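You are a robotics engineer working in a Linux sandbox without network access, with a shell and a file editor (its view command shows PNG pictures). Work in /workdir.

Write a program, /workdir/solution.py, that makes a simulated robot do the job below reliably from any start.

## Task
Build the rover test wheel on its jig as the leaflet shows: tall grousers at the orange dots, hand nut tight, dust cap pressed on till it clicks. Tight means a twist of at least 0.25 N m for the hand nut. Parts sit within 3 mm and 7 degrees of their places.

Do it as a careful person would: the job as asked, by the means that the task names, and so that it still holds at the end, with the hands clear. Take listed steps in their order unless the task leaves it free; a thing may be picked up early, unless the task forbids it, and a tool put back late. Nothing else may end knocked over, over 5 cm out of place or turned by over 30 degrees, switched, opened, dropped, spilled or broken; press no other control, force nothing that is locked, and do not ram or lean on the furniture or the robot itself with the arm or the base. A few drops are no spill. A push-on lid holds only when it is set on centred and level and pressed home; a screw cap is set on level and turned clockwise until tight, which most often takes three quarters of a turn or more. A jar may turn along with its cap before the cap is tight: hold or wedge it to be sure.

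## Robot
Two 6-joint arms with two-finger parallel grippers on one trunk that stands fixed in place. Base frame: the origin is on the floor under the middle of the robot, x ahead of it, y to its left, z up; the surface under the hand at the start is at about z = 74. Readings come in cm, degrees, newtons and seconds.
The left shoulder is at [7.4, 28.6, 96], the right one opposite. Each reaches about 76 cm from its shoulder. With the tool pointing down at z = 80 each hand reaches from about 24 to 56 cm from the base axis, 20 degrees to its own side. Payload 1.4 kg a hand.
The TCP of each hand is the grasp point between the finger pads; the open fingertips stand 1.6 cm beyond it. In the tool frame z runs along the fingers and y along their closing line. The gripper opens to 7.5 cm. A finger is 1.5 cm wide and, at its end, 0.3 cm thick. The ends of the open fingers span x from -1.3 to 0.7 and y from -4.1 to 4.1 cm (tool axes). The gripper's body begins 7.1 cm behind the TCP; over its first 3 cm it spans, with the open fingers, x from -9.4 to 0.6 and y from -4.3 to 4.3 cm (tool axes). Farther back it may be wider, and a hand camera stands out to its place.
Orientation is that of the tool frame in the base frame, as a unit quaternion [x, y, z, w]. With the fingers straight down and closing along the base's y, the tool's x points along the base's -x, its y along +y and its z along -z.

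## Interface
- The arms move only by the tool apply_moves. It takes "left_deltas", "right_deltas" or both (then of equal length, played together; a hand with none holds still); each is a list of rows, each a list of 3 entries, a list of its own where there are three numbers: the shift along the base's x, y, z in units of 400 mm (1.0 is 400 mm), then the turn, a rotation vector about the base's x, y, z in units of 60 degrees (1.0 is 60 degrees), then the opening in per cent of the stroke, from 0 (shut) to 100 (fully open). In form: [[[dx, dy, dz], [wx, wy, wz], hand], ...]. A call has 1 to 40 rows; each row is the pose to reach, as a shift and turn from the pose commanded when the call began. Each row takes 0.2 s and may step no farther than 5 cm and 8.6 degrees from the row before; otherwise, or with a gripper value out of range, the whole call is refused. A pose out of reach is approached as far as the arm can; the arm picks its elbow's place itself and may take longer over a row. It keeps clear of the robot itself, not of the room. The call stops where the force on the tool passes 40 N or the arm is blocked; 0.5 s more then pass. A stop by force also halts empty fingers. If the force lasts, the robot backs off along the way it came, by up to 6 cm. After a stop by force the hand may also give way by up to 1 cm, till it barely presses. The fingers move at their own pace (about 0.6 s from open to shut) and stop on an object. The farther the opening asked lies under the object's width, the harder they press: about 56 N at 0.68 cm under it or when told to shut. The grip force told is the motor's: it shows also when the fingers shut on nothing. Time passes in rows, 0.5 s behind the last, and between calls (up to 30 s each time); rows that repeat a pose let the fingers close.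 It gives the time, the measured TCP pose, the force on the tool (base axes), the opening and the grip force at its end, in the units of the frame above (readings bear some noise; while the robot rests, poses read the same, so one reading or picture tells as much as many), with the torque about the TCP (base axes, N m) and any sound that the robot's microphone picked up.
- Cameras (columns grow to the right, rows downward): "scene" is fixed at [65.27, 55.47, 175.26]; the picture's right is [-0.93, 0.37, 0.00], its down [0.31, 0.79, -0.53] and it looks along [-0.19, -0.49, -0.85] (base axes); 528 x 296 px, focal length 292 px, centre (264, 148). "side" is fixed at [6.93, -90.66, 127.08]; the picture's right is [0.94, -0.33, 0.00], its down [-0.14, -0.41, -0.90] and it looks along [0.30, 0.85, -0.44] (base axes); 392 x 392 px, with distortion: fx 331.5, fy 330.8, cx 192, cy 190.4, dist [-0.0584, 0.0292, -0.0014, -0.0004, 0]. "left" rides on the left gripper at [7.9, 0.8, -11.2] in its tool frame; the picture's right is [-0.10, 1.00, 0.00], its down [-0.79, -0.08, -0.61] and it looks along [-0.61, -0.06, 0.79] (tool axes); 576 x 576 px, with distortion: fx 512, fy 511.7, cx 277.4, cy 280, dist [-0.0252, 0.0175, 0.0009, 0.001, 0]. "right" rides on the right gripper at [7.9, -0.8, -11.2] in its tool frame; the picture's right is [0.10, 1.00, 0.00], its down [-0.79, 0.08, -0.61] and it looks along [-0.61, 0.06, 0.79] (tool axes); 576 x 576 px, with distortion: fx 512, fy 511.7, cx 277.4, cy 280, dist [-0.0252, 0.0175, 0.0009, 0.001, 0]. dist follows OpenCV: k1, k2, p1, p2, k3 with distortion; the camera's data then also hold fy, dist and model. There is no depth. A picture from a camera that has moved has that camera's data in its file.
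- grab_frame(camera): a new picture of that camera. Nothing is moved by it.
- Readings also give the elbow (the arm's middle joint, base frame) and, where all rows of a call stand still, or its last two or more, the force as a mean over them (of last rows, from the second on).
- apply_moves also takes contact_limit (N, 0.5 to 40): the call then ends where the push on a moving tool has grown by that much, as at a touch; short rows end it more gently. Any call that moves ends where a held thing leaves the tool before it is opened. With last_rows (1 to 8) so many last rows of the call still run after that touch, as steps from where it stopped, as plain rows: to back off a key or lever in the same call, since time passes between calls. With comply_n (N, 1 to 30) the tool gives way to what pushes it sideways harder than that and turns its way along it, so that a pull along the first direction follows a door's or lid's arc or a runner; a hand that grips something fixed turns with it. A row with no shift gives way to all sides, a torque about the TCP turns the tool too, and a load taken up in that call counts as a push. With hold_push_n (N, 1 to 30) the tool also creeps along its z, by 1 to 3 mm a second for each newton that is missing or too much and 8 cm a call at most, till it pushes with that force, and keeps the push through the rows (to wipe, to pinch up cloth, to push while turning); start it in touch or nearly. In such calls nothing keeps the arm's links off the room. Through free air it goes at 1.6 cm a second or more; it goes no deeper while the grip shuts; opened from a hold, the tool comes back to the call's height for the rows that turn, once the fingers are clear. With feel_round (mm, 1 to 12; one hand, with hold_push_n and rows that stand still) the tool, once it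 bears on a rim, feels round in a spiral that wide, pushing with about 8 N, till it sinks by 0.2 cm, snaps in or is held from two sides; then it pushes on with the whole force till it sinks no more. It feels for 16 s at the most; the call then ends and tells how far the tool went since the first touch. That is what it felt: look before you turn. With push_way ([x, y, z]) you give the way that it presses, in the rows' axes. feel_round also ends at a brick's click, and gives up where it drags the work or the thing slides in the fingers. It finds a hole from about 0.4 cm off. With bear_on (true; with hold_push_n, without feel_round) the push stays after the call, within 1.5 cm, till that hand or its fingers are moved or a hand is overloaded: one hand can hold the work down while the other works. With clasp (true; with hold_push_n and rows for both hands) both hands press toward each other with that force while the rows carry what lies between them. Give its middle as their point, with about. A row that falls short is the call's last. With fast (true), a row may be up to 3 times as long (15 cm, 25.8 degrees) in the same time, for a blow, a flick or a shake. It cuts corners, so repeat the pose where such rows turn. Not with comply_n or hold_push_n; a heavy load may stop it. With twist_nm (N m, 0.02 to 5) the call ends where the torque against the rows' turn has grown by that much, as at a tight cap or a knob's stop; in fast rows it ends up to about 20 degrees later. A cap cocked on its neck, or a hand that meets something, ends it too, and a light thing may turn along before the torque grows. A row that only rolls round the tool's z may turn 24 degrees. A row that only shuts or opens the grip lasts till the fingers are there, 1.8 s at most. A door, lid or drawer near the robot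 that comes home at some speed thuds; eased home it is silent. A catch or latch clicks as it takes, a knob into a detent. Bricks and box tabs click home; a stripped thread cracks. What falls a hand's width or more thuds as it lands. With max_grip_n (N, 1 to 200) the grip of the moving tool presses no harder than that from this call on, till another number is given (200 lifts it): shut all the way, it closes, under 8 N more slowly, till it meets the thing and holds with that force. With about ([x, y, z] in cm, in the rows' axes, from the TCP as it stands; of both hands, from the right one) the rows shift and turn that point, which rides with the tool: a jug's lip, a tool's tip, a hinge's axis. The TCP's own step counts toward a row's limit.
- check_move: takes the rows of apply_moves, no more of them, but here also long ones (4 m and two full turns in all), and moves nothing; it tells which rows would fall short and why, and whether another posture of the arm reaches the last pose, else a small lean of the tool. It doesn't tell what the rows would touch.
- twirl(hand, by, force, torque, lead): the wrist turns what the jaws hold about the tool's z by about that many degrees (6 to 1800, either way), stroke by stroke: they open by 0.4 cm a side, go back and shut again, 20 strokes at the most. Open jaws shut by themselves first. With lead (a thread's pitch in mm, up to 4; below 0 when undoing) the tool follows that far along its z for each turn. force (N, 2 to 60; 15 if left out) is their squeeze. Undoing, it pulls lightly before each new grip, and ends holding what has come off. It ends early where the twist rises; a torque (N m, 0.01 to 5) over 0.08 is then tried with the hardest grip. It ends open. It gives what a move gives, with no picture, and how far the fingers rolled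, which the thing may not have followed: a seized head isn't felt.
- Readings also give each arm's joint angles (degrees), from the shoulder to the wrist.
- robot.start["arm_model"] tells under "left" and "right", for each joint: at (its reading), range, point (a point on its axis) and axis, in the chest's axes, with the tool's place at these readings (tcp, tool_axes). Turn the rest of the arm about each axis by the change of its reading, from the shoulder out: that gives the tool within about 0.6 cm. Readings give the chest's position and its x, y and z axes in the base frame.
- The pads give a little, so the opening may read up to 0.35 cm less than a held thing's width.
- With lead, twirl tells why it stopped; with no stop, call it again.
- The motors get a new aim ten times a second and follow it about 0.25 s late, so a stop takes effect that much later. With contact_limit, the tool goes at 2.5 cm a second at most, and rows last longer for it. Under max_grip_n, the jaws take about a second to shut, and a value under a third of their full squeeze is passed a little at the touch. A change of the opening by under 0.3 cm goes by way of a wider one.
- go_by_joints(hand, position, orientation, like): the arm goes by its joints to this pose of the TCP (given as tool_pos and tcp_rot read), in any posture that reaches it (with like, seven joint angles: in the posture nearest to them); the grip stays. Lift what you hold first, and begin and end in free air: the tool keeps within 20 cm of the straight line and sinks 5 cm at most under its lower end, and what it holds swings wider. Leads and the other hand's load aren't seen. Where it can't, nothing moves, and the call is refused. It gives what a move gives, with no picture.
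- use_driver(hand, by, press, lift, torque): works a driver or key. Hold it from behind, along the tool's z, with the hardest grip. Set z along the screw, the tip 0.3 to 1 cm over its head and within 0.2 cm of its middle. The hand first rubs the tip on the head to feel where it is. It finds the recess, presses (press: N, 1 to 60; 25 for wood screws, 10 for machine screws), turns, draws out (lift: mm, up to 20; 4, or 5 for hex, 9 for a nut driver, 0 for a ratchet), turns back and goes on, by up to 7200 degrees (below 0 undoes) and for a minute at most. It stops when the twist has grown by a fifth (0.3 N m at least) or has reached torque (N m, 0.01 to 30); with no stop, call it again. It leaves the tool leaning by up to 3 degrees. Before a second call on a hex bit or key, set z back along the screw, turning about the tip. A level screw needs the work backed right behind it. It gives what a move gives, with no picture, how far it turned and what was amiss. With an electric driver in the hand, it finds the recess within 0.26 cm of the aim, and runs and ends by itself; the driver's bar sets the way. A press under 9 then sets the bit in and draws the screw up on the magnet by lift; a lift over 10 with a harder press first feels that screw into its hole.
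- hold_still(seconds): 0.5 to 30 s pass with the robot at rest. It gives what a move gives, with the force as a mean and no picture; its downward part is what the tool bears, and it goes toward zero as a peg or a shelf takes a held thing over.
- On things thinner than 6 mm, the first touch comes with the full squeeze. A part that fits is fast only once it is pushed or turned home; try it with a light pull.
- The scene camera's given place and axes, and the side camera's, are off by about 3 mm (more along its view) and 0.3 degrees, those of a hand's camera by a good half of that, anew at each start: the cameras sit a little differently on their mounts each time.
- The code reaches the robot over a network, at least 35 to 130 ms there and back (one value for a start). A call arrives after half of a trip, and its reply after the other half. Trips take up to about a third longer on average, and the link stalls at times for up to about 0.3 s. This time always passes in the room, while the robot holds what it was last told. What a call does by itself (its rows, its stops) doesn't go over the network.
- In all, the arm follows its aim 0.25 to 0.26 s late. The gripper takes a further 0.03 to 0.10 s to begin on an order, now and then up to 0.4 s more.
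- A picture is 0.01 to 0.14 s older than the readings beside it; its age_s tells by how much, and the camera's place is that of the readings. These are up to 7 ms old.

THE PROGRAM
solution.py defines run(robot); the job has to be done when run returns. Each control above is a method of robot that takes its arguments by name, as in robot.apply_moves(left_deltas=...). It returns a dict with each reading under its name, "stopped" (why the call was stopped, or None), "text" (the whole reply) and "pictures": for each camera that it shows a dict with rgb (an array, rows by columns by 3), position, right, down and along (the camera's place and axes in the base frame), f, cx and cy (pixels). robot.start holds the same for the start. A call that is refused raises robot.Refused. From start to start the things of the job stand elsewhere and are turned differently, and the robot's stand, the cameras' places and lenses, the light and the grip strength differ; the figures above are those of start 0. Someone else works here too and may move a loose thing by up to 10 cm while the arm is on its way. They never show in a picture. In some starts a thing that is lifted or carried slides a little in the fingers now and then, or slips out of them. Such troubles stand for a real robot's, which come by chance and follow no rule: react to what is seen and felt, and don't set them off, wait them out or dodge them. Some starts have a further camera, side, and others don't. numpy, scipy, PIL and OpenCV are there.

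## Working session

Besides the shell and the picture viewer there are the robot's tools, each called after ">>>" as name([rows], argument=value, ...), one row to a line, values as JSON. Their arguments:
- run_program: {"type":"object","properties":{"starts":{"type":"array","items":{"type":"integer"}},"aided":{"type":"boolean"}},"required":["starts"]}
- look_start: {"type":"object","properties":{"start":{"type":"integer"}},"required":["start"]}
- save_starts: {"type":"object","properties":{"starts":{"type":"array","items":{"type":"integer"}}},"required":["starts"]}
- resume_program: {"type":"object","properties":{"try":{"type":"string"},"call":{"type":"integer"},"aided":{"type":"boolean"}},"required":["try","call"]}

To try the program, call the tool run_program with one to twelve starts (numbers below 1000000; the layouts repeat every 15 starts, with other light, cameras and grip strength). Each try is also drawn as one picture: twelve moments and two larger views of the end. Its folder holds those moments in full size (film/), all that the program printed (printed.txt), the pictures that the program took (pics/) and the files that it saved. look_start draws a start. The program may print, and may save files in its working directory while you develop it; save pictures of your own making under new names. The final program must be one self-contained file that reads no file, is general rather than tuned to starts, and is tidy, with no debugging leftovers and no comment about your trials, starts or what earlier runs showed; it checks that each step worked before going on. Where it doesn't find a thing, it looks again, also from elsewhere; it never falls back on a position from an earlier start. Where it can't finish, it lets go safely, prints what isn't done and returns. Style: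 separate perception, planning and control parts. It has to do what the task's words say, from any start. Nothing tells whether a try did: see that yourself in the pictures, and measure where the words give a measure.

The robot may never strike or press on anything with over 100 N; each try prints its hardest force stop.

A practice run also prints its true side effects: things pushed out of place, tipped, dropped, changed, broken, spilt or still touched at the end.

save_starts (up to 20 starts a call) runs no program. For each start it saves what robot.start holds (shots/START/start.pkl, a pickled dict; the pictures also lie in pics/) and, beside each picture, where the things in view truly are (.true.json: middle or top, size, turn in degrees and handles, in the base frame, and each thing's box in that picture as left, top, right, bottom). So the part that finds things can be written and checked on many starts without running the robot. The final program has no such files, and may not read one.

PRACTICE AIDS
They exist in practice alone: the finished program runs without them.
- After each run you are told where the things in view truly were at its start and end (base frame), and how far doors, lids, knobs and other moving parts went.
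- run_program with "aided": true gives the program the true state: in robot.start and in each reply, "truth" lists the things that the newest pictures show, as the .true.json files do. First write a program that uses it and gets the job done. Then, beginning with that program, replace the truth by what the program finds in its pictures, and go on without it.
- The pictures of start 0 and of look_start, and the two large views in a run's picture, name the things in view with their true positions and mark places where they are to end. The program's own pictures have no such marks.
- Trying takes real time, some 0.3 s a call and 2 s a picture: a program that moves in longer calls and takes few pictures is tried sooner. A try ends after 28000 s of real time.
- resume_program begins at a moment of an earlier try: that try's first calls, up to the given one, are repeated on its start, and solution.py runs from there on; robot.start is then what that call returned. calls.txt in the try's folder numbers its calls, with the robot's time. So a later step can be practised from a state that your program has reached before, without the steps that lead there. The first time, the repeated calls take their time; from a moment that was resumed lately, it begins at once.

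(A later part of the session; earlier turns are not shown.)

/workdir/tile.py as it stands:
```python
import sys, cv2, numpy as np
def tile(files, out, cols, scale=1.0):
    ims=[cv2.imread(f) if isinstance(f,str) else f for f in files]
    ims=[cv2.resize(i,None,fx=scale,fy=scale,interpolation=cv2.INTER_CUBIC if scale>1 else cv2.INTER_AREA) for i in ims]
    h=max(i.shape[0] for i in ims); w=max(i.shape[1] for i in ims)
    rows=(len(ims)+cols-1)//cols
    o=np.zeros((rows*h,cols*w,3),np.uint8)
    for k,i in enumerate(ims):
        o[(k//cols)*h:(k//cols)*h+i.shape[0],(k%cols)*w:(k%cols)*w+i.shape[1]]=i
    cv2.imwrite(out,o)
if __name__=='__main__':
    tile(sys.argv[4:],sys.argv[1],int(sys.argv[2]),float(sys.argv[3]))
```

View /workdir/v/a.png

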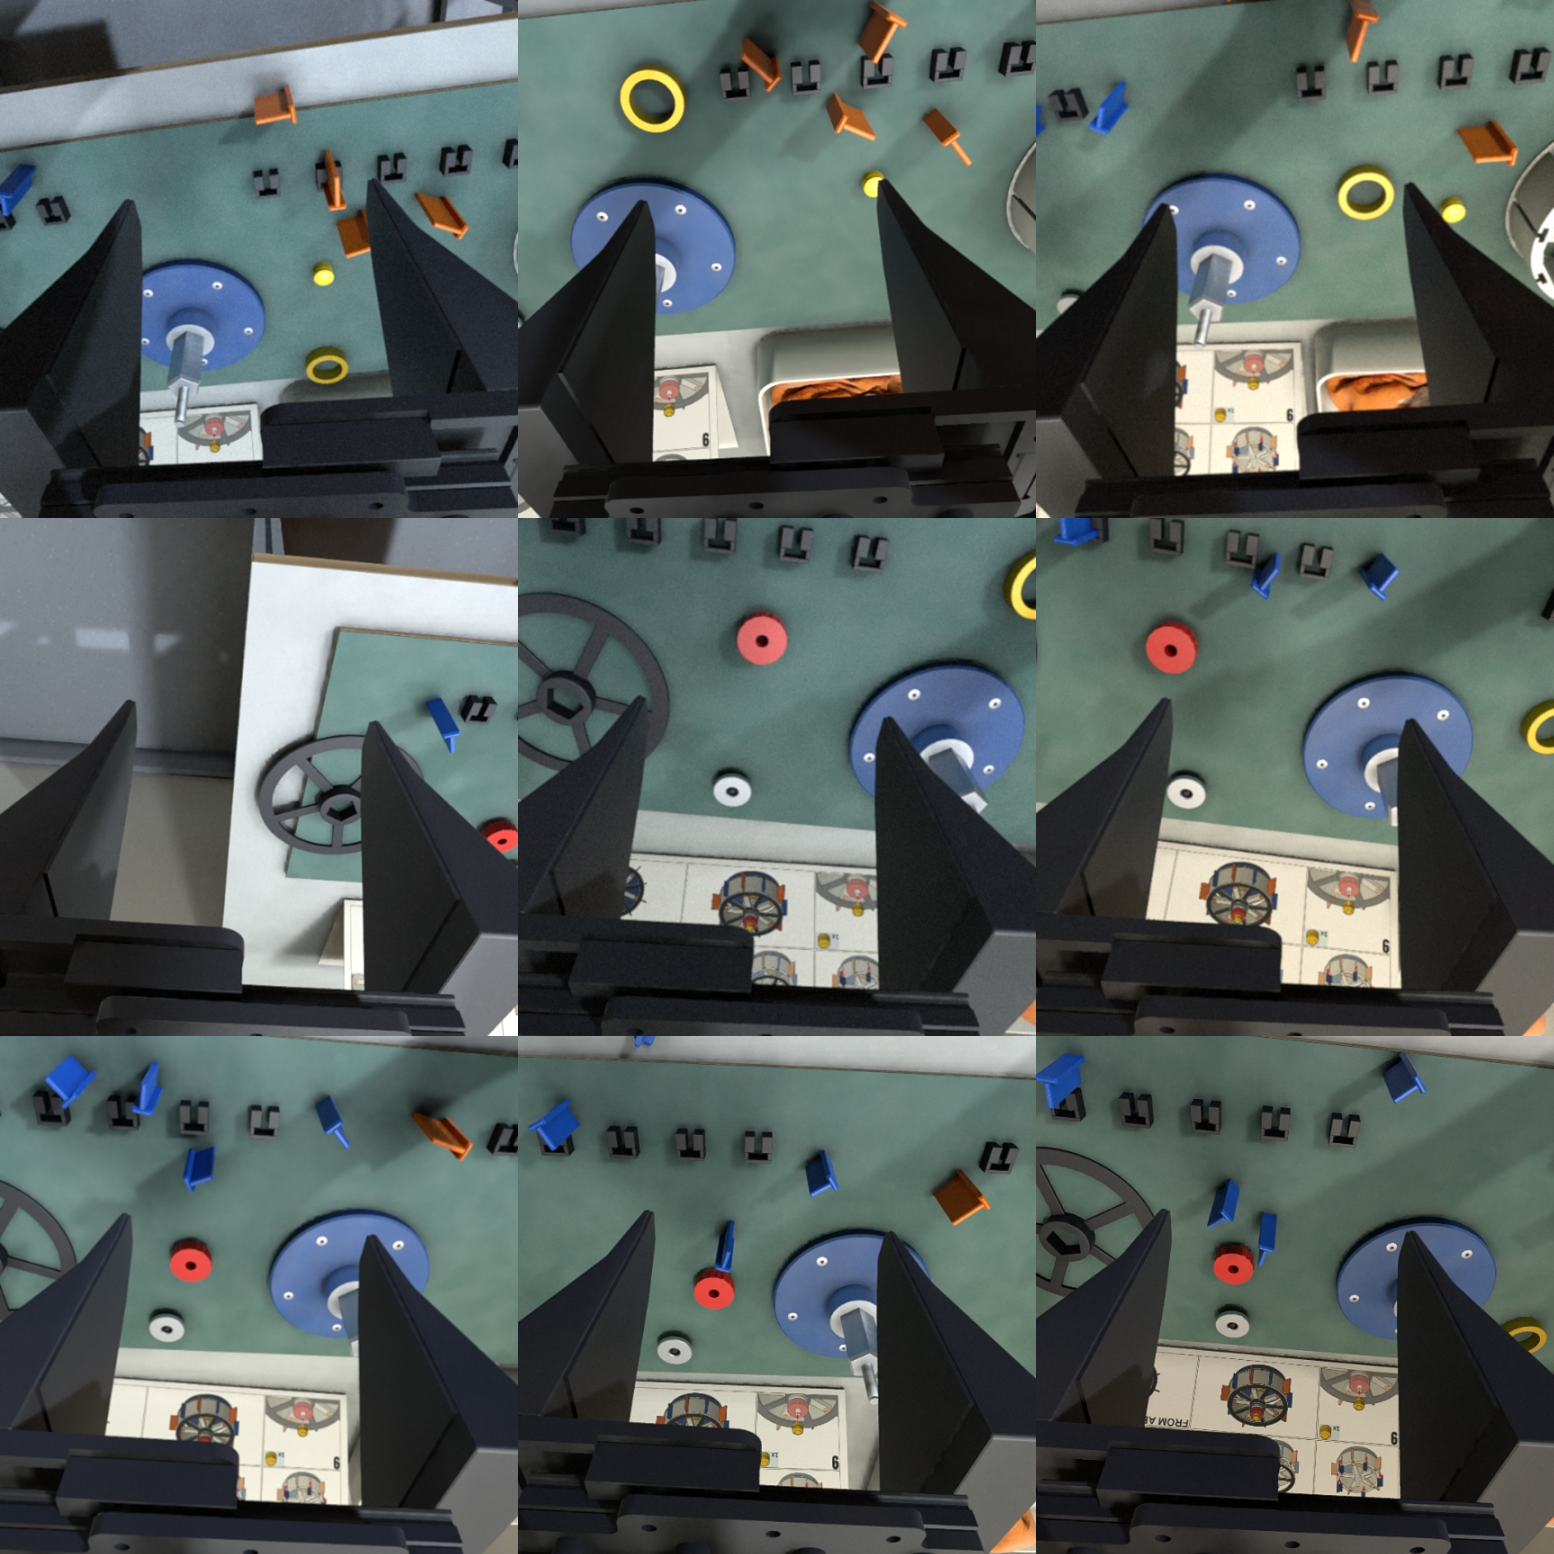

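```bash
cd /workdir; cat > lib0.py <<'E'
import numpy as np, cv2, pickle, math
from scipy.spatial.transform import Rotation as Rot
DOWN=np.array([[-1,0,0],[0,1,0],[0,0,-1.]])
def Rz(a): return Rot.from_euler('z',a,degrees=True).as_matrix()
def Ry(a): return Rot.from_euler('y',a,degrees=True).as_matrix()
def Rx(a): return Rot.from_euler('x',a,degrees=True).as_matrix()
class Arm:
    def __init__(s,robot,side):
        s.r=robot; s.side=side; s.last=robot.start
        s.p,s.R=s.meas(); s.g=100
    def meas(s):
        return np.array(s.last[s.side+'_tool_pos']),Rot.from_quat(s.last[s.side+'_tcp_rot']).as_matrix()
    def go(s,p=None,R=None,g=None,step=4.0,hold=0,**kw):
        p=s.p if p is None else np.array(p,float); R=s.R if R is None else R; g=s.g if g is None else g
        d=p-s.p; w=Rot.from_matrix(R@s.R.T).as_rotvec(degrees=True)
        n=max(1,math.ceil(np.linalg.norm(d)/step),math.ceil(np.linalg.norm(w)/8))
        rows=[[list(d*k/n/40),list(w*k/n/60),g] for k in range(1,n+1)]
        rows+= [rows[-1]]*hold
        s.last=s.r.apply_moves(**{s.side+'_deltas':rows},**kw)
        s.p,s.R,s.g=p,R,g
        mp,mR=s.meas()
        print(s.side,'cmd',p.round(2),'err',(mp-p).round(2),Rot.from_matrix(mR@R.T).as_rotvec(degrees=True).round(2),'F',s.last[s.side+'_ft_force'],s.last[s.side+'_ft_torque'],'w',s.last[s.side+'_grip_width'],'t',s.last['time'],s.last['stopped'],list(s.last['pictures']))
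        return s.last
    def pic(s,name,cam=None):
        r=s.r.grab_frame(camera=cam or s.side)
        p=r['pictures'][cam or s.side]
        pickle.dump(r,open(name+'.pkl','wb'))
        return r
E
cat lib0.py > solution.py; cat >> solution.py <<'E'
def run(robot):
    print([a for a in dir(robot) if not a.startswith('__')])
    R=Arm(robot,'right'); L=Arm(robot,'left')
    r=L.go([28,30,101])
    print(r['text']); print(r.keys())
    r=R.go([40,-10,104],Ry(-40)@DOWN)
    r=R.pic('a'); print(r['text'], r.keys())
    for y in (-16,-8,0):
        for z,x in ((100,50),(92,47)):
            R.go([x,y,z],Ry(-50)@DOWN); R.pic(f'b{y}_{z}')
    R.go([40,-10,104],Ry(-40)@DOWN)
    print(robot.check_move(right_deltas=[[[0.9,0,0],[0,0,0],100]]))
E
```

```text
(no output)
```

>>> run_program(starts=[0])

```text
start 0: the program ran to its end; ended at 13 s after 17 calls; force stops 0; side effects: none; picture: runs/002_start0/film.png
truly, at the start (base frame, cm): hub spacer middle [29.5, -0.6, 75.8], turned -131.0 degrees; wheel drum middle [46.6, 38.4, 78.0], turned -111.0 degrees; tall grouser middle [26.5, 8.8, 77.8], turned -94.0 degrees; short grouser middle [32.4, -12.1, 77.8], turned 113.0 degrees; tall grouser middle [35.7, 17.1, 77.8], turned 169.0 degrees; short grouser middle [32.6, -19.2, 77.8], turned -139.0 degrees; tall grouser middle [23.0, 22.8, 76.8], turned 69.0 degrees; short grouser middle [29.7, -22.8, 77.8], turned -180.0 degrees; tall grouser middle [31.6, 25.6, 77.8], turned -67.0 degrees; short grouser middle [24.0, -26.2, 77.8], turned -171.0 degrees; tall grouser middle [32.3, 33.1, 77.8], turned -7.0 degrees; short grouser middle [32.9, -37.7, 77.8], turned -88.0 degrees; wheel cover middle [47.0, -36.3, 75.8], turned -90.0 degrees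; thick washer middle [53.0, -20.3, 76.3], turned -90.0 degrees; hand nut middle [41.3, -20.1, 75.9], turned 11.0 degrees; dust cap middle [38.0, 11.7, 75.8], turned 94.0 degrees
truly, at the end (base frame, cm): hub spacer middle [29.5, -0.6, 75.8], turned -131.0 degrees; wheel drum middle [46.6, 38.4, 78.0], turned -111.0 degrees; tall grouser middle [26.5, 8.8, 77.8], turned -94.0 degrees; short grouser middle [32.4, -12.1, 77.8], turned 113.0 degrees; tall grouser middle [35.7, 17.1, 77.8], turned 169.0 degrees; short grouser middle [32.6, -19.2, 77.8], turned -139.0 degrees; tall grouser middle [23.0, 22.8, 76.8], turned 69.0 degrees; short grouser middle [29.7, -22.8, 77.8], turned -180.0 degrees; tall grouser middle [31.6, 25.6, 77.8], turned -67.0 degrees; short grouser middle [24.0, -26.2, 77.8], turned -171.0 degrees; tall grouser middle [32.3, 33.1, 77.8], turned -7.0 degrees; short grouser middle [32.9, -37.7, 77.8], turned -88.0 degrees; wheel cover middle [47.0, -36.3, 75.8], turned -90.0 degrees; thick washer middle [53.0, -20.3, 76.3], turned -90.0 degrees; hand nut middle [41.3, -20.1, 75.9], turned 11.0 degrees; dust cap middle [38.0, 11.7, 75.8], turned 94.0 degrees
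_width: 7.5
left_grip_force: 0.0
left_joint angles: [0.1, -1.2, 0.0, 99.1, 82.2, 90.3, 0.0]
left_elbow: [7.49, 30.02, 122.39]
right_tool_pos: [29.38, -15.69, 101.07]
right_tcp_rot: [-0.002, 1.0, 0.002, -0.001]
right_ft_force: [-0.8, 0.5, -0.1]
right_ft_torque: [-0.03, -0.01, -0.01]
right_grip_width: 7.5
right_grip_force: 0.2
right_joint angles: [27.2, 9.2, 0.0, 87.7, 83.1, 89.8, 26.9]
right_elbow: [11.5, -27.2, 122.09]
left joints allow a turn about the tool's z of: [120.0, -120.0]
chest position: [-0.01, 0.01, 95.98]
chest axes: [[1.0, 0.0, 0.0], [0.0, 1.0, 0.0], [0.0, 0.0, 1.0]]
dict_keys(['stopped', 'text', 'time', 'left_tool_pos', 'left_tcp_rot', 'left_ft_force', 'left_ft_torque', 'left_grip_width', 'left_grip_force', 'left_joint angles', 'left_elbow', 'right_tool_pos', 'right_tcp_rot', 'right_ft_force', 'right_ft_torque', 'right_grip_width', 'right_grip_force', 'right_joint angles', 'right_elbow', "left joints allow a turn about the tool's z of", 'chest position', 'chest axes', 'pictures'])
right cmd [ 40. -10. 104.] err [-0.03 -0.1  -0.25] [ 0.04  0.63 -0.11] F [-0.7, -2.8, -1.5] [0.0, 0.04, 0.05] w 7.5 t 3.8 None []
taken dict_keys(['stopped', 'text', 'taken', 'pictures'])
right cmd [ 50. -16. 100.] err [ 0.   -0.05  0.4 ] [ 0.25 -0.16 -0.26] F [-0.2, 0.6, 2.2] [0.01, 0.11, -0.09] w 7.5 t 5.2 None []
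right cmd [ 47. -16.  92.] err [ 0.03 -0.03  0.08] [0.1  0.31 0.05] F [2.8, 0.4, 1.0] [-0.06, 0.15, 0.04] w 7.5 t 6.4 None []
right cmd [ 50.  -8. 100.] err [-0.14 -0.18  0.05] [ 0.01 -0.05  0.26] F [-6.0, -4.7, -3.0] [0.04, -0.06, 0.05] w 7.5 t 7.6 None []
right cmd [47. -8. 92.] err [ 0.11 -0.1   0.02] [-0.15  0.2   0.06] F [3.7, 3.3, 1.2] [-0.07, 0.09, -0.01] w 7.5 t 8.8 None []
right cmd [ 50.   0. 100.] err [-0.2   0.03  0.18] [0.01 0.05 0.26] F [-5.7, -7.3, -2.7] [0.06, -0.05, 0.09] w 7.5 t 10.0 None []
right cmd [47.  0. 92.] err [0.14 0.11 0.06] [-0.1   0.2   0.21] F [3.3, 3.0, 2.0] [-0.08, 0.14, 0.05] w 7.5 t 11.2 None []
right cmd [ 40. -10. 104.] err [-0.14  0.11 -0.39] [-0.07 -0.13 -0.15] F [0.3, 0.2, -1.9] [0.06, -0.13, -0.08] w 7.5 t 12.8 None []
{'stopped': None, 'text': "right hand would fall short: row 1 (row 1: the arm can't take that pose from this posture; short by 17.9 cm and 0.0 degrees; no clear posture reaches the last pose from here)", 'right hand would fall short': "row 1 (row 1: the arm can't take that pose from this posture; short by 17.9 cm and 0.0 degrees; no clear posture reaches the last pose from here)", 'pictures': {}}
```

```bash
cd /workdir; ls -R runs/002_start0 | head -60; cat runs/002_start0/calls.txt; head -8 runs/002_start0/printed.txt; python3 - <<'E'
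import glob,cv2
from tile import tile
f=sorted(glob.glob('runs/002_start0/pics/*right.png'))
print(f)
tile([cv2.rotate(cv2.imread(x),cv2.ROTATE_180) for x in f[-7:]],'v/a.png',4,0.8)
E
```

```text
runs/002_start0:
a.pkl
b-16_100.pkl
b-16_92.pkl
b-8_100.pkl
b-8_92.pkl
b0_100.pkl
b0_92.pkl
calls.txt
film
film.png
pics
printed.txt
solution.py

runs/002_start0/film:
00_0s.png
01_0s.png
02_5s.png
03_5s.png
04_5s.png
05_5s.png
06_11s.png
07_11s.png
08_11s.png
09_11s.png
10_13s.png
11_13s.png

runs/002_start0/pics:
000_left.json
000_left.png
000_right.json
000_right.png
000_scene.json
000_scene.png
000_side.json
000_side.png
003_right.json
003_right.png
006_right.json
006_right.png
008_right.json
008_right.png
010_right.json
010_right.png
012_right.json
012_right.png
014_right.json
014_right.png
017_right.json
017_right.png
1 2.0 s apply_moves
2 3.8 s apply_moves
3 3.8 s grab_frame
4 5.2 s apply_moves
5 5.2 s grab_frame
6 6.4 s apply_moves
7 6.4 s grab_frame
8 7.6 s apply_moves
9 7.6 s grab_frame
10 8.8 s apply_moves
11 8.8 s grab_frame
12 10.0 s apply_moves
13 10.1 s grab_frame
14 11.2 s apply_moves
15 11.3 s grab_frame
16 12.8 s apply_moves
17 12.9 s check_move
['Refused', '_answer', '_n', 'start']
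left cmd [ 28.  30. 101.] err [ 0.08  0.05 -0.06] [0.69 0.23 0.11] F [2.1, -0.9, 1.3] [0.08, 0.01, 0.06] w 7.5 t 2.0 None []
time: 2.0
left_tool_pos: [28.08, 30.05, 100.94]
left_tcp_rot: [0.001, 1.0, 0.003, -0.002]
left_ft_force: [2.1, -0.9, 1.3]
left_ft_torque: [0.08, 0.01, 0.06]
left_grip_width: 7.5
['runs/002_start0/pics/000_right.png', 'runs/002_start0/pics/003_right.png', 'runs/002_start0/pics/006_right.png', 'runs/002_start0/pics/008_right.png', 'runs/002_start0/pics/010_right.png', 'runs/002_start0/pics/012_right.png', 'runs/002_start0/pics/014_right.png', 'runs/002_start0/pics/017_right.png']
```

View /workdir/v/a.png

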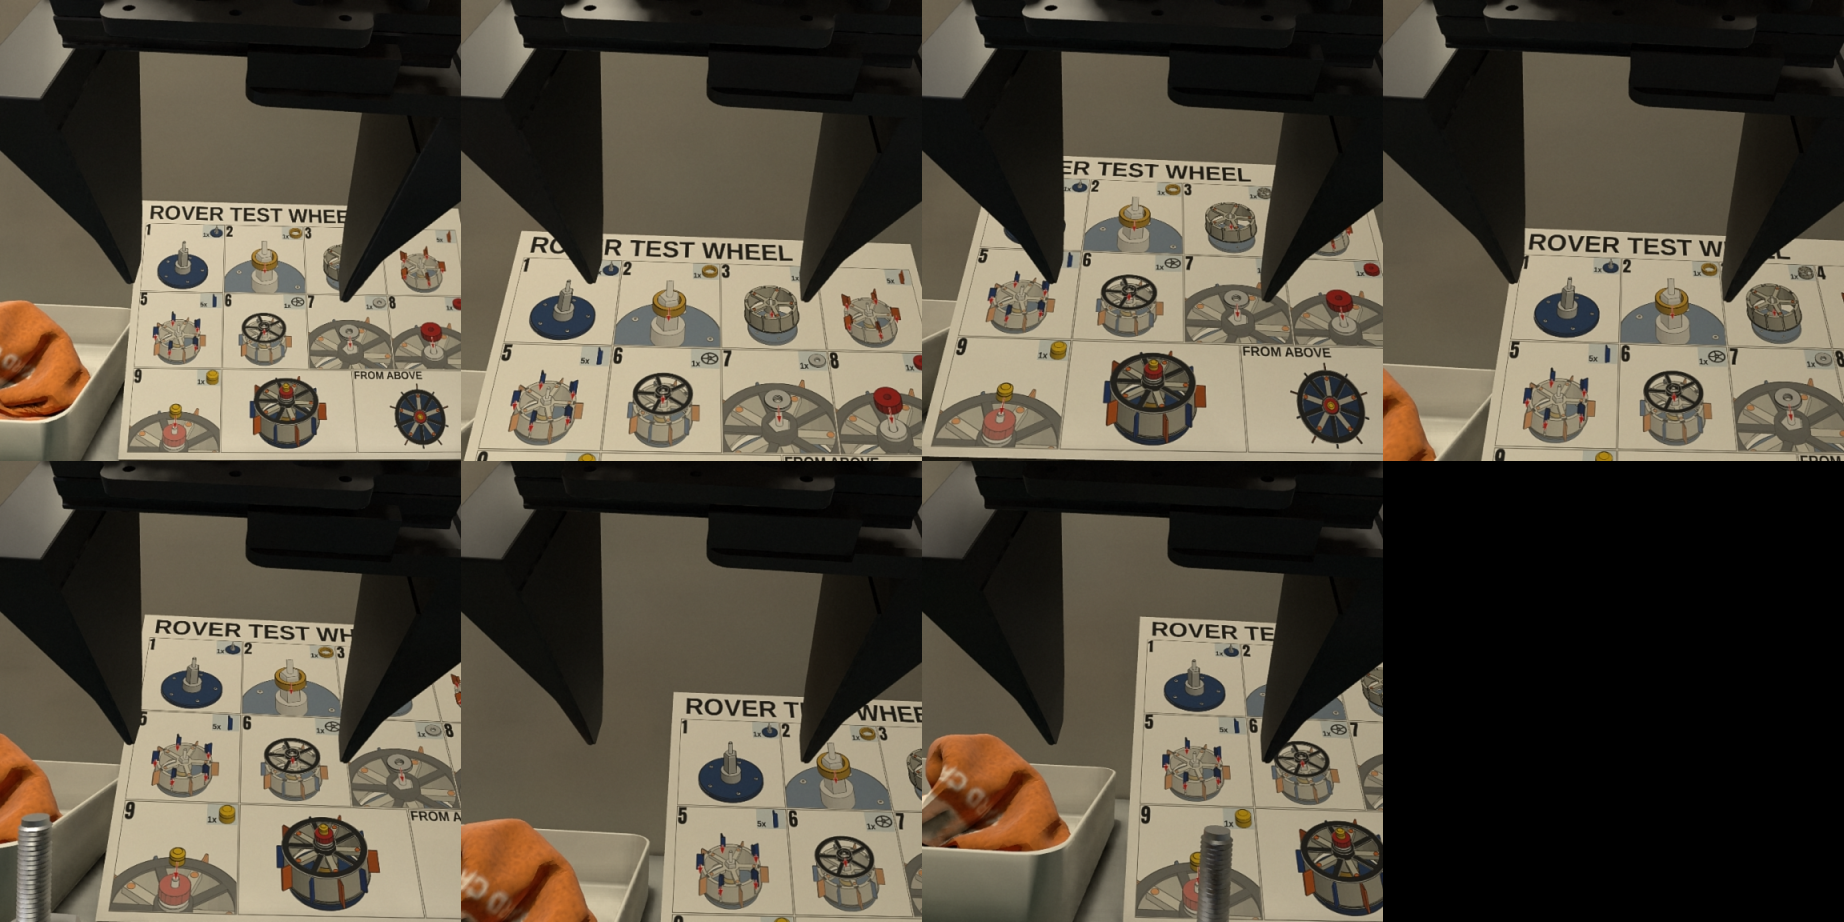

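```bash
cd /workdir; python3 - <<'E'
import glob,cv2
from tile import tile
a=cv2.rotate(cv2.imread('runs/002_start0/pics/006_right.png'),cv2.ROTATE_180)[280:]
b=cv2.rotate(cv2.imread('runs/002_start0/pics/008_right.png'),cv2.ROTATE_180)[300:]
tile([a,b],'v/a.png',1,3)
E
```

```text
(no output)
```

View /workdir/v/a.png

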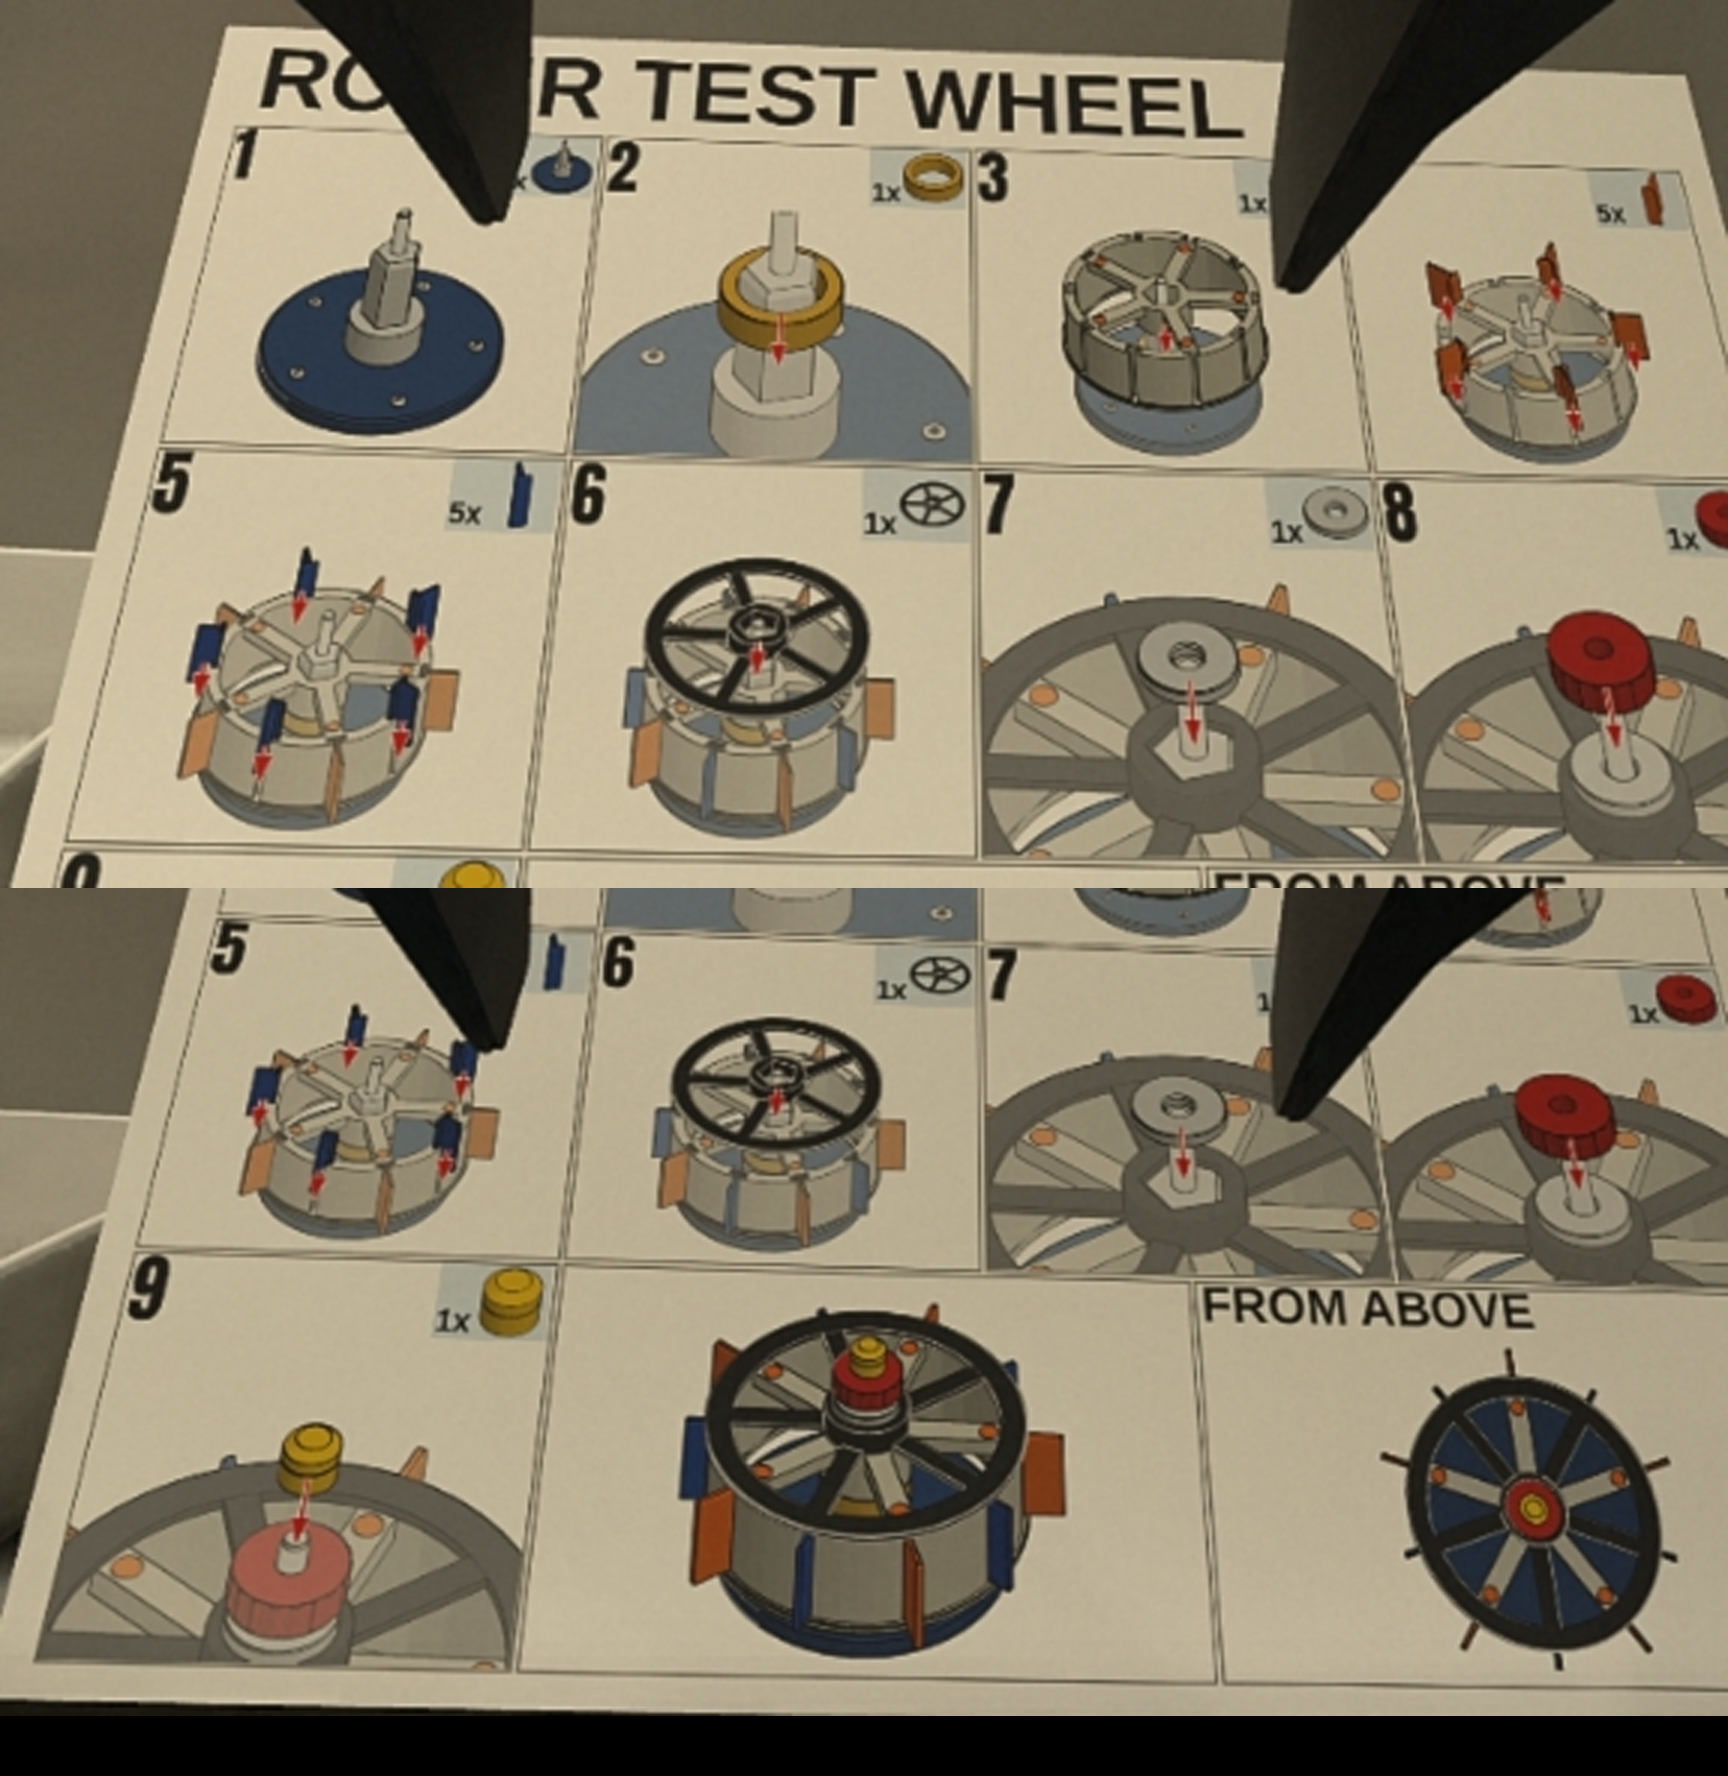

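```bash
cd /workdir; cat lib0.py > solution.py; cat >> solution.py <<'E'
def run(robot):
    print(robot.start.keys()); print(robot.start.get('truth'))
    R=Arm(robot,'right'); L=Arm(robot,'left')
    k=[0]
    def view(A,target,dist,yaw,pitch):
        # tool pitched so that the camera looks at target through pixel row ~140
        Rt=Rz(yaw)@Ry(pitch)@DOWN
        cam=np.array([7.9,0.8 if A.side=='left' else -0.8,-11.2])
        d=np.array([-0.40,0,0.916])
        p=np.array(target)-Rt@(cam+d*dist)
        A.go(p,Rt,hold=2)
        r=A.pic(f'v{k[0]:02d}'); r['read']=A.last; pickle.dump(r,open(f'v{k[0]:02d}.pkl','wb')); k[0]+=1
        return r
    L.go([28,30,101])
    r=view(L,[46.6,38.4,81],30,0,15); print(r.keys(), r.get('truth'))
    view(L,[46.6,38.4,81],20,0,20)
    view(L,[46.6,38.4,81],20,40,0)
    view(L,[46.6,38.4,81],20,-40,0)
    view(L,[39,38.4,81],18,0,20)
    view(L,[39,38.4,79],20,0,-20)
    view(L,[46.6,30,81],18,60,0)
    view(L,[35.7,17.1,80],18,0,20)
    view(L,[35.7,17.1,80],18,-30,0)
    view(L,[38,11.7,77],20,0,-15)
    view(L,[45,0,84],25,-30,10)
    view(L,[45,0,84],22,-60,-10)
    L.go([28,30,101],DOWN)
    view(R,[45,0,84],25,30,10)
    view(R,[45,0,84],22,0,-20)
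    view(R,[45,0,84],22,60,-20)
    view(R,[29.5,-0.6,76],22,30,10)
    view(R,[41.3,-20.1,76],20,0,10)
    view(R,[53,-20.3,76],20,0,-10)
    view(R,[47,-36.3,76],30,0,15)
    view(R,[47,-36.3,76],19,0,-15)
    view(R,[32.4,-12.1,80],18,0,20)
E
```

```text
(no output)
```

>>> run_program(starts=[0], aided=true)

```text
start 0: the program ran to its end; ended at 47 s after 44 calls; force stops 0; side effects: none; picture: runs/003_start0/film.png
truly, at the start (base frame, cm): hub spacer middle [29.5, -0.6, 75.8], turned -131.0 degrees; wheel drum middle [46.6, 38.4, 78.0], turned -111.0 degrees; tall grouser middle [26.5, 8.8, 77.8], turned -94.0 degrees; short grouser middle [32.4, -12.1, 77.8], turned 113.0 degrees; tall grouser middle [35.7, 17.1, 77.8], turned 169.0 degrees; short grouser middle [32.6, -19.2, 77.8], turned -139.0 degrees; tall grouser middle [23.0, 22.8, 76.8], turned 69.0 degrees; short grouser middle [29.7, -22.8, 77.8], turned -180.0 degrees; tall grouser middle [31.6, 25.6, 77.8], turned -67.0 degrees; short grouser middle [24.0, -26.2, 77.8], turned -171.0 degrees; tall grouser middle [32.3, 33.1, 77.8], turned -7.0 degrees; short grouser middle [32.9, -37.7, 77.8], turned -88.0 degrees; wheel cover middle [47.0, -36.3, 75.8], turned -90.0 degrees; thick washer middle [53.0, -20.3, 76.3], turned -90.0 degrees; hand nut middle [41.3, -20.1, 75.9], turned 11.0 degrees; dust cap middle [38.0, 11.7, 75.8], turned 94.0 degrees
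truly, at the end (base frame, cm): hub spacer middle [29.5, -0.6, 75.8], turned -131.0 degrees; wheel drum middle [46.6, 38.4, 78.0], turned -111.0 degrees; tall grouser middle [26.5, 8.8, 77.8], turned -94.0 degrees; short grouser middle [32.4, -12.1, 77.8], turned 113.0 degrees; tall grouser middle [35.7, 17.1, 77.8], turned 169.0 degrees; short grouser middle [32.6, -19.2, 77.8], turned -139.0 degrees; tall grouser middle [23.0, 22.8, 76.8], turned 69.0 degrees; short grouser middle [29.7, -22.8, 77.8], turned -180.0 degrees; tall grouser middle [31.6, 25.6, 77.8], turned -67.0 degrees; short grouser middle [24.0, -26.2, 77.8], turned -171.0 degrees; tall grouser middle [32.3, 33.1, 77.8], turned -7.0 degrees; short grouser middle [32.9, -37.7, 77.8], turned -88.0 degrees; wheel cover middle [47.0, -36.3, 75.8], turned -90.0 degrees; thick washer middle [53.0, -20.3, 76.3], turned -90.0 degrees; hand nut middle [41.3, -20.1, 75.9], turned 11.0 degrees; dust cap middle [38.0, 11.7, 75.8], turned 94.0 degrees
.73] err [-11.25  -4.66   1.79] [-0.51 -9.45 -0.26] F [-2.6, -0.3, 0.1] [-0.02, -0.03, -0.02] w 7.5 t 12.4 None []
left cmd [36.47 37.6  85.66] err [-10.51  -4.52   1.8 ] [-0.23 -2.96 -0.04] F [2.9, -0.1, 0.1] [0.02, 0.05, 0.05] w 7.5 t 14.0 None []
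left cmd [47.64 30.21 86.29] err [-10.66  -4.33   1.69] [ 3.21 -2.12 -0.1 ] F [-3.3, 1.2, -0.6] [0.01, -0.02, -0.04] w 7.5 t 16.6 None []
left cmd [38.17 16.3  84.73] err [-10.53  -4.36   1.65] [-0.19 -3.79  0.27] F [-4.9, 4.0, 0.0] [-0.06, -0.06, 0.09] w 7.5 t 19.2 None []
left cmd [35.91 16.06 85.29] err [-10.58  -4.53   1.64] [-1.88 -2.58  0.57] F [1.8, -1.4, -1.2] [0.03, 0.07, 0.03] w 7.5 t 21.3 None []
left cmd [36.06 10.9  83.85] err [-10.49  -4.48   1.74] [-0.34 -3.19 -0.04] F [1.3, -1.1, 2.3] [0.06, 0.08, -0.03] w 7.5 t 23.3 None []
left cmd [44.57 -0.67 95.89] err [-14.96   1.5   -4.34] [ -4.96 -15.62  14.59] F [-2.8, 4.2, -2.3] [-0.04, -0.07, 0.06] w 7.5 t 24.5 None []
left cmd [43.09  1.71 92.66] err [-14.89   1.23  -4.38] [-14.27  -6.62  15.25] F [1.5, -1.9, 0.8] [0.07, 0.04, 0.06] w 7.5 t 26.5 None []
left cmd [ 28.  30. 101.] err [-12.88  -2.64  -5.73] [ -0.69 -16.91   6.21] F [-0.1, -0.1, 0.0] [-0.02, -0.07, -0.03] w 7.5 t 28.7 None []
right cmd [44.57  0.67 95.89] err [-10.48 -11.36   3.5 ] [  2.41  -7.35 -21.12] F [-7.7, -5.3, -4.9] [0.04, -0.04, -0.06] w 7.5 t 29.7 None []
right cmd [41.09  0.8  92.1 ] err [-10.43 -11.21   3.37] [  9.21  -6.37 -18.39] F [2.2, 1.4, 0.8] [0.04, 0.07, 0.04] w 7.5 t 31.9 None []
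right cmd [42.35 -2.98 92.1 ] err [-10.65 -11.25   3.31] [ 10.44   3.98 -18.78] F [-2.5, -0.5, -0.5] [-0.03, -0.05, -0.06] w 7.5 t 34.5 None []
right cmd [29.68  0.43 84.97] err [-10.44 -11.34   3.58] [  2.42  -7.22 -20.66] F [0.4, -0.2, 0.4] [0.04, -0.02, -0.01] w 7.5 t 36.7 None []
right cmd [ 42.44 -19.3   83.03] err [-10.63 -11.32   3.56] [ -1.46  -7.12 -20.71] F [-2.3, 1.4, 0.7] [-0.04, -0.05, -0.03] w 7.5 t 38.9 None []
right cmd [ 51.67 -19.5   82.99] err [-10.86 -11.33   3.52] [  5.42  -6.86 -19.65] F [-1.5, 0.4, 0.1] [0.01, 0.03, 0.0] w 7.5 t 40.5 None []
right cmd [ 47.25 -35.5   92.79] err [-10.58 -11.29   3.57] [ -3.38  -7.35 -20.36] F [-2.8, 1.0, -1.0] [0.0, -0.02, -0.02] w 7.5 t 42.6 None []
right cmd [ 45.68 -35.5   82.07] err [-10.59 -11.42   3.38] [  7.07  -6.36 -19.29] F [2.9, -1.8, -0.7] [-0.02, 0.08, -0.05] w 7.5 t 44.4 None []
right cmd [ 34.87 -11.3   84.73] err [-10.56 -11.43   3.26] [ -5.21  -7.21 -19.57] F [-0.5, -0.8, -0.4] [0.01, -0.02, 0.0] w 7.5 t 46.8 None []
```

```bash
cd /workdir; cut -c1-420 runs/003_start0/printed.txt | head -12; python3 - <<'E'
import pickle
for k in (0,1,10,12):
    r=pickle.load(open(f'runs/003_start0/v{k:02d}.pkl','rb'))
    print(k,r['read']['text']); print()
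E
```

```text
dict_keys(['stopped', 'text', 'time', 'left_tool_pos', 'left_tcp_rot', 'left_ft_force', 'left_ft_torque', 'left_grip_width', 'left_grip_force', 'left_joint angles', 'left_elbow', 'right_tool_pos', 'right_tcp_rot', 'right_ft_force', 'right_ft_torque', 'right_grip_width', 'right_grip_force', 'right_joint angles', 'right_elbow', 'chest position', 'chest axes', 'truth', 'pictures', 'arm_model'])
[{'name': 'hub spacer', 'centre': [29.5, -0.6, 75.8], 'size': [5.0, 5.0, 1.6], 'yaw': -131.0, 'tilt': 0, 'foot_top_z': [75.0, 76.6]}, {'name': 'wheel drum', 'centre': [46.6, 38.4, 78.0], 'size': [18.0, 17.4, 6.0], 'yaw': -111.0, 'tilt': 0, 'foot_top_z': [75.0, 81.0]}, {'name': 'tall grouser', 'centre': [26.5, 8.8, 77.8], 'size': [3.0, 1.4, 5.6], 'yaw': -94.0, 'tilt': 0, 'foot_top_z': [75.0, 80.5]}, {'name': 'short gr
left cmd [ 28.  30. 101.] err [-0.01  0.08 -0.08] [0.69 0.23 0.11] F [4.5, -0.8, 2.5] [0.06, -0.01, 0.07] w 7.5 t 2.0 None []
left cmd [46.85 37.6  97.79] err [-11.13  -4.76   1.82] [-0.34 -9.61  0.04] F [-6.6, -1.8, -2.6] [-0.04, -0.05, 0.07] w 7.5 t 3.1 None []
dict_keys(['stopped', 'text', 'taken', 'truth', 'pictures', 'read']) [{'name': 'hub spacer', 'centre': [29.5, -0.6, 75.8], 'size': [5.0, 5.0, 1.6], 'yaw': -131.0, 'tilt': 0, 'foot_top_z': [75.0, 76.6]}, {'name': 'wheel drum', 'centre': [46.6, 38.4, 78.0], 'size': [18.0, 17.4, 6.0], 'yaw': -111.0, 'tilt': 0, 'foot_top_z': [75.0, 81.0]}, {'name': 'tall grouser', 'centre': [26.5, 8.8, 77.8], 'size': [3.0, 1.4, 5.6], 'ya
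left cmd [48.94 37.6  87.72] err [-11.2   -4.57   2.14] [-0.34 -9.22  0.06] F [-0.1, 0.0, 1.7] [-0.04, 0.02, -0.01] w 7.5 t 4.8 None []
left cmd [47.04 37.72 88.12] err [-11.15  -4.72   1.66] [ 5.09 -6.93 -0.51] F [2.1, 0.7, 0.4] [-0.06, 0.02, -0.02] w 7.5 t 7.0 None []
left cmd [46.01 37.85 88.12] err [-11.09  -4.38   1.67] [-5.63 -6.74  0.62] F [1.5, 0.5, 0.3] [0.03, -0.03, 0.02] w 7.5 t 10.2 None []
left cmd [41.47 37.6  85.73] err [-11.25  -4.66   1.79] [-0.51 -9.45 -0.26] F [-2.6, -0.3, 0.1] [-0.02, -0.03, -0.02] w 7.5 t 12.4 None []
left cmd [36.47 37.6  85.66] err [-10.51  -4.52   1.8 ] [-0.23 -2.96 -0.04] F [2.9, -0.1, 0.1] [0.02, 0.05, 0.05] w 7.5 t 14.0 None []
left cmd [47.64 30.21 86.29] err [-10.66  -4.33   1.69] [ 3.21 -2.12 -0.1 ] F [-3.3, 1.2, -0.6] [0.01, -0.02, -0.04] w 7.5 t 16.6 None []
left cmd [38.17 16.3  84.73] err [-10.53  -4.36   1.65] [-0.19 -3.79  0.27] F [-4.9, 4.0, 0.0] [-0.06, -0.06, 0.09] w 7.5 t 19.2 None []
0 time: 3.1
left_tool_pos: [35.72, 32.84, 99.61]
left_tcp_rot: [0.0, 0.999, -0.003, -0.047]
left_ft_force: [-6.6, -1.8, -2.6]
left_ft_torque: [-0.04, -0.05, 0.07]
left_grip_width: 7.5
left_grip_force: 0.1
left_joint angles: [-4.7, 20.9, 0.0, 77.3, 87.3, 90.1, -4.7]
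left_elbow: [17.42, 30.9, 120.71]
left hand out of reach, approached as far as the arm can: row 3 (row 3: joint 4 at its end (1 is at the shoulder); short by 1.9 cm and 2.0 degrees)
right_tool_pos: [29.39, -15.69, 101.07]
right_tcp_rot: [-0.002, 1.0, 0.002, -0.001]
right_ft_force: [-1.2, -0.5, 0.1]
right_ft_torque: [0.01, -0.02, 0.01]
right_grip_width: 7.5
right_grip_force: 0.1
right_joint angles: [27.1, 9.2, 0.0, 87.7, 83.1, 89.8, 26.9]
right_elbow: [11.5, -27.2, 122.09]
left joints allow a turn about the tool's z of: [110.0, -130.0]
chest position: [-0.01, 0.01, 95.98]
chest axes: [[1.0, 0.0, 0.0], [0.0, 1.0, 0.0], [0.0, 0.0, 1.0]]

1 time: 4.8
left_tool_pos: [37.74, 33.03, 89.86]
left_tcp_rot: [0.0, 0.996, -0.003, -0.094]
left_ft_force: [-0.1, 0.0, 1.7]
left_mean force: [0.53, -0.25, 1.11]
left_ft_torque: [-0.04, 0.02, -0.01]
left_grip_width: 7.5
left_grip_force: 0.0
left_joint angles: [-4.6, 32.3, 0.0, 84.5, 74.0, 90.5, -4.5]
left_elbow: [22.02, 31.3, 118.29]
right_tool_pos: [29.38, -15.69, 101.08]
right_tcp_rot: [-0.002, 1.0, 0.002, -0.001]
right_ft_force: [0.4, 1.0, 0.0]
right_mean force: [0.13, -0.16, -0.27]
right_ft_torque: [-0.02, 0.0, 0.01]
right_grip_width: 7.5
right_grip_force: 0.0
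right_joint angles: [27.2, 9.2, 0.0, 87.7, 83.1, 89.8, 26.9]
right_elbow: [11.5, -27.2, 122.09]
left joints allow a turn about the tool's z of: [110.0, -120.0]
chest position: [-0.01, 0.01, 95.98]
chest axes: [[1.0, 0.0, 0.0], [0.0, 1.0, 0.0], [0.0, 0.0, 1.0]]

10 time: 24.5
left_tool_pos: [29.61, 0.83, 91.55]
left_tcp_rot: [0.132, 0.99, 0.005, 0.056]
left_ft_force: [-2.8, 4.2, -2.3]
left_ft_torque: [-0.04, -0.07, 0.06]
left_grip_width: 7.5
left_grip_force: 0.1
left_joint angles: [49.4, 27.8, 0.0, 83.8, 64.0, 94.7, 34.0]
left_elbow: [15.3, 19.11, 119.39]
left hand out of reach, approached as far as the arm can: row 3 (row 3: the arm would meet the other arm; short by 1.9 cm and 4.0 degrees)
right_tool_pos: [29.39, -15.69, 101.08]
right_tcp_rot: [-0.002, 1.0, 0.002, -0.001]
right_ft_force: [0.0, 0.1, -0.1]
right_ft_torque: [-0.02, 0.03, 0.03]
right_grip_width: 7.5
right_grip_force: 0.0
right_joint angles: [27.2, 9.2, 0.0, 87.7, 83.1, 89.8, 26.9]
right_elbow: [11.5, -27.2, 122.09]
left joints allow a turn about the tool's z of: [0.0, -80.0]
chest position: [-0.01, 0.01, 95.98]
chest axes: [[1.0, 0.0, 0.0], [0.0, 1.0, 0.0], [0.0, 0.0, 1.0]]

12 time: 29.7
left_tool_pos: [15.11, 27.39, 95.29]
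left_tcp_rot: [-0.056, 0.987, -0.007, 0.147]
left_ft_force: [1.1, -2.0, -0.5]
left_ft_torque: [0.05, -0.04, 0.07]
left_grip_width: 7.5
left_grip_force: 0.1
left_joint angles: [14.5, -48.7, 0.0, 138.4, 73.9, 94.4, 20.3]
left_elbow: [-11.3, 34.49, 113.39]
right_tool_pos: [34.09, -10.69, 99.39]
right_tcp_rot: [-0.077, 0.997, -0.003, -0.02]
right_ft_force: [-7.7, -5.3, -4.9]
right_ft_torque: [0.04, -0.04, -0.06]
right_grip_width: 7.5
right_grip_force: 0.0
right_joint angles: [31.3, 27.2, 0.0, 68.1, 86.9, 89.3, 22.5]
right_elbow: [17.99, -22.71, 119.5]
right hand out of reach, approached as far as the arm can: row 2 (row 2: joint 4 at its end (1 is at the shoulder); short by 0.5 cm and 1.0 degrees)
right joints allow a turn about the tool's z of: [100.0, -140.0]
chest position: [-0.01, 0.01, 95.98]
chest axes: [[1.0, 0.0, 0.0], [0.0, 1.0, 0.0], [0.0, 0.0, 1.0]]
```

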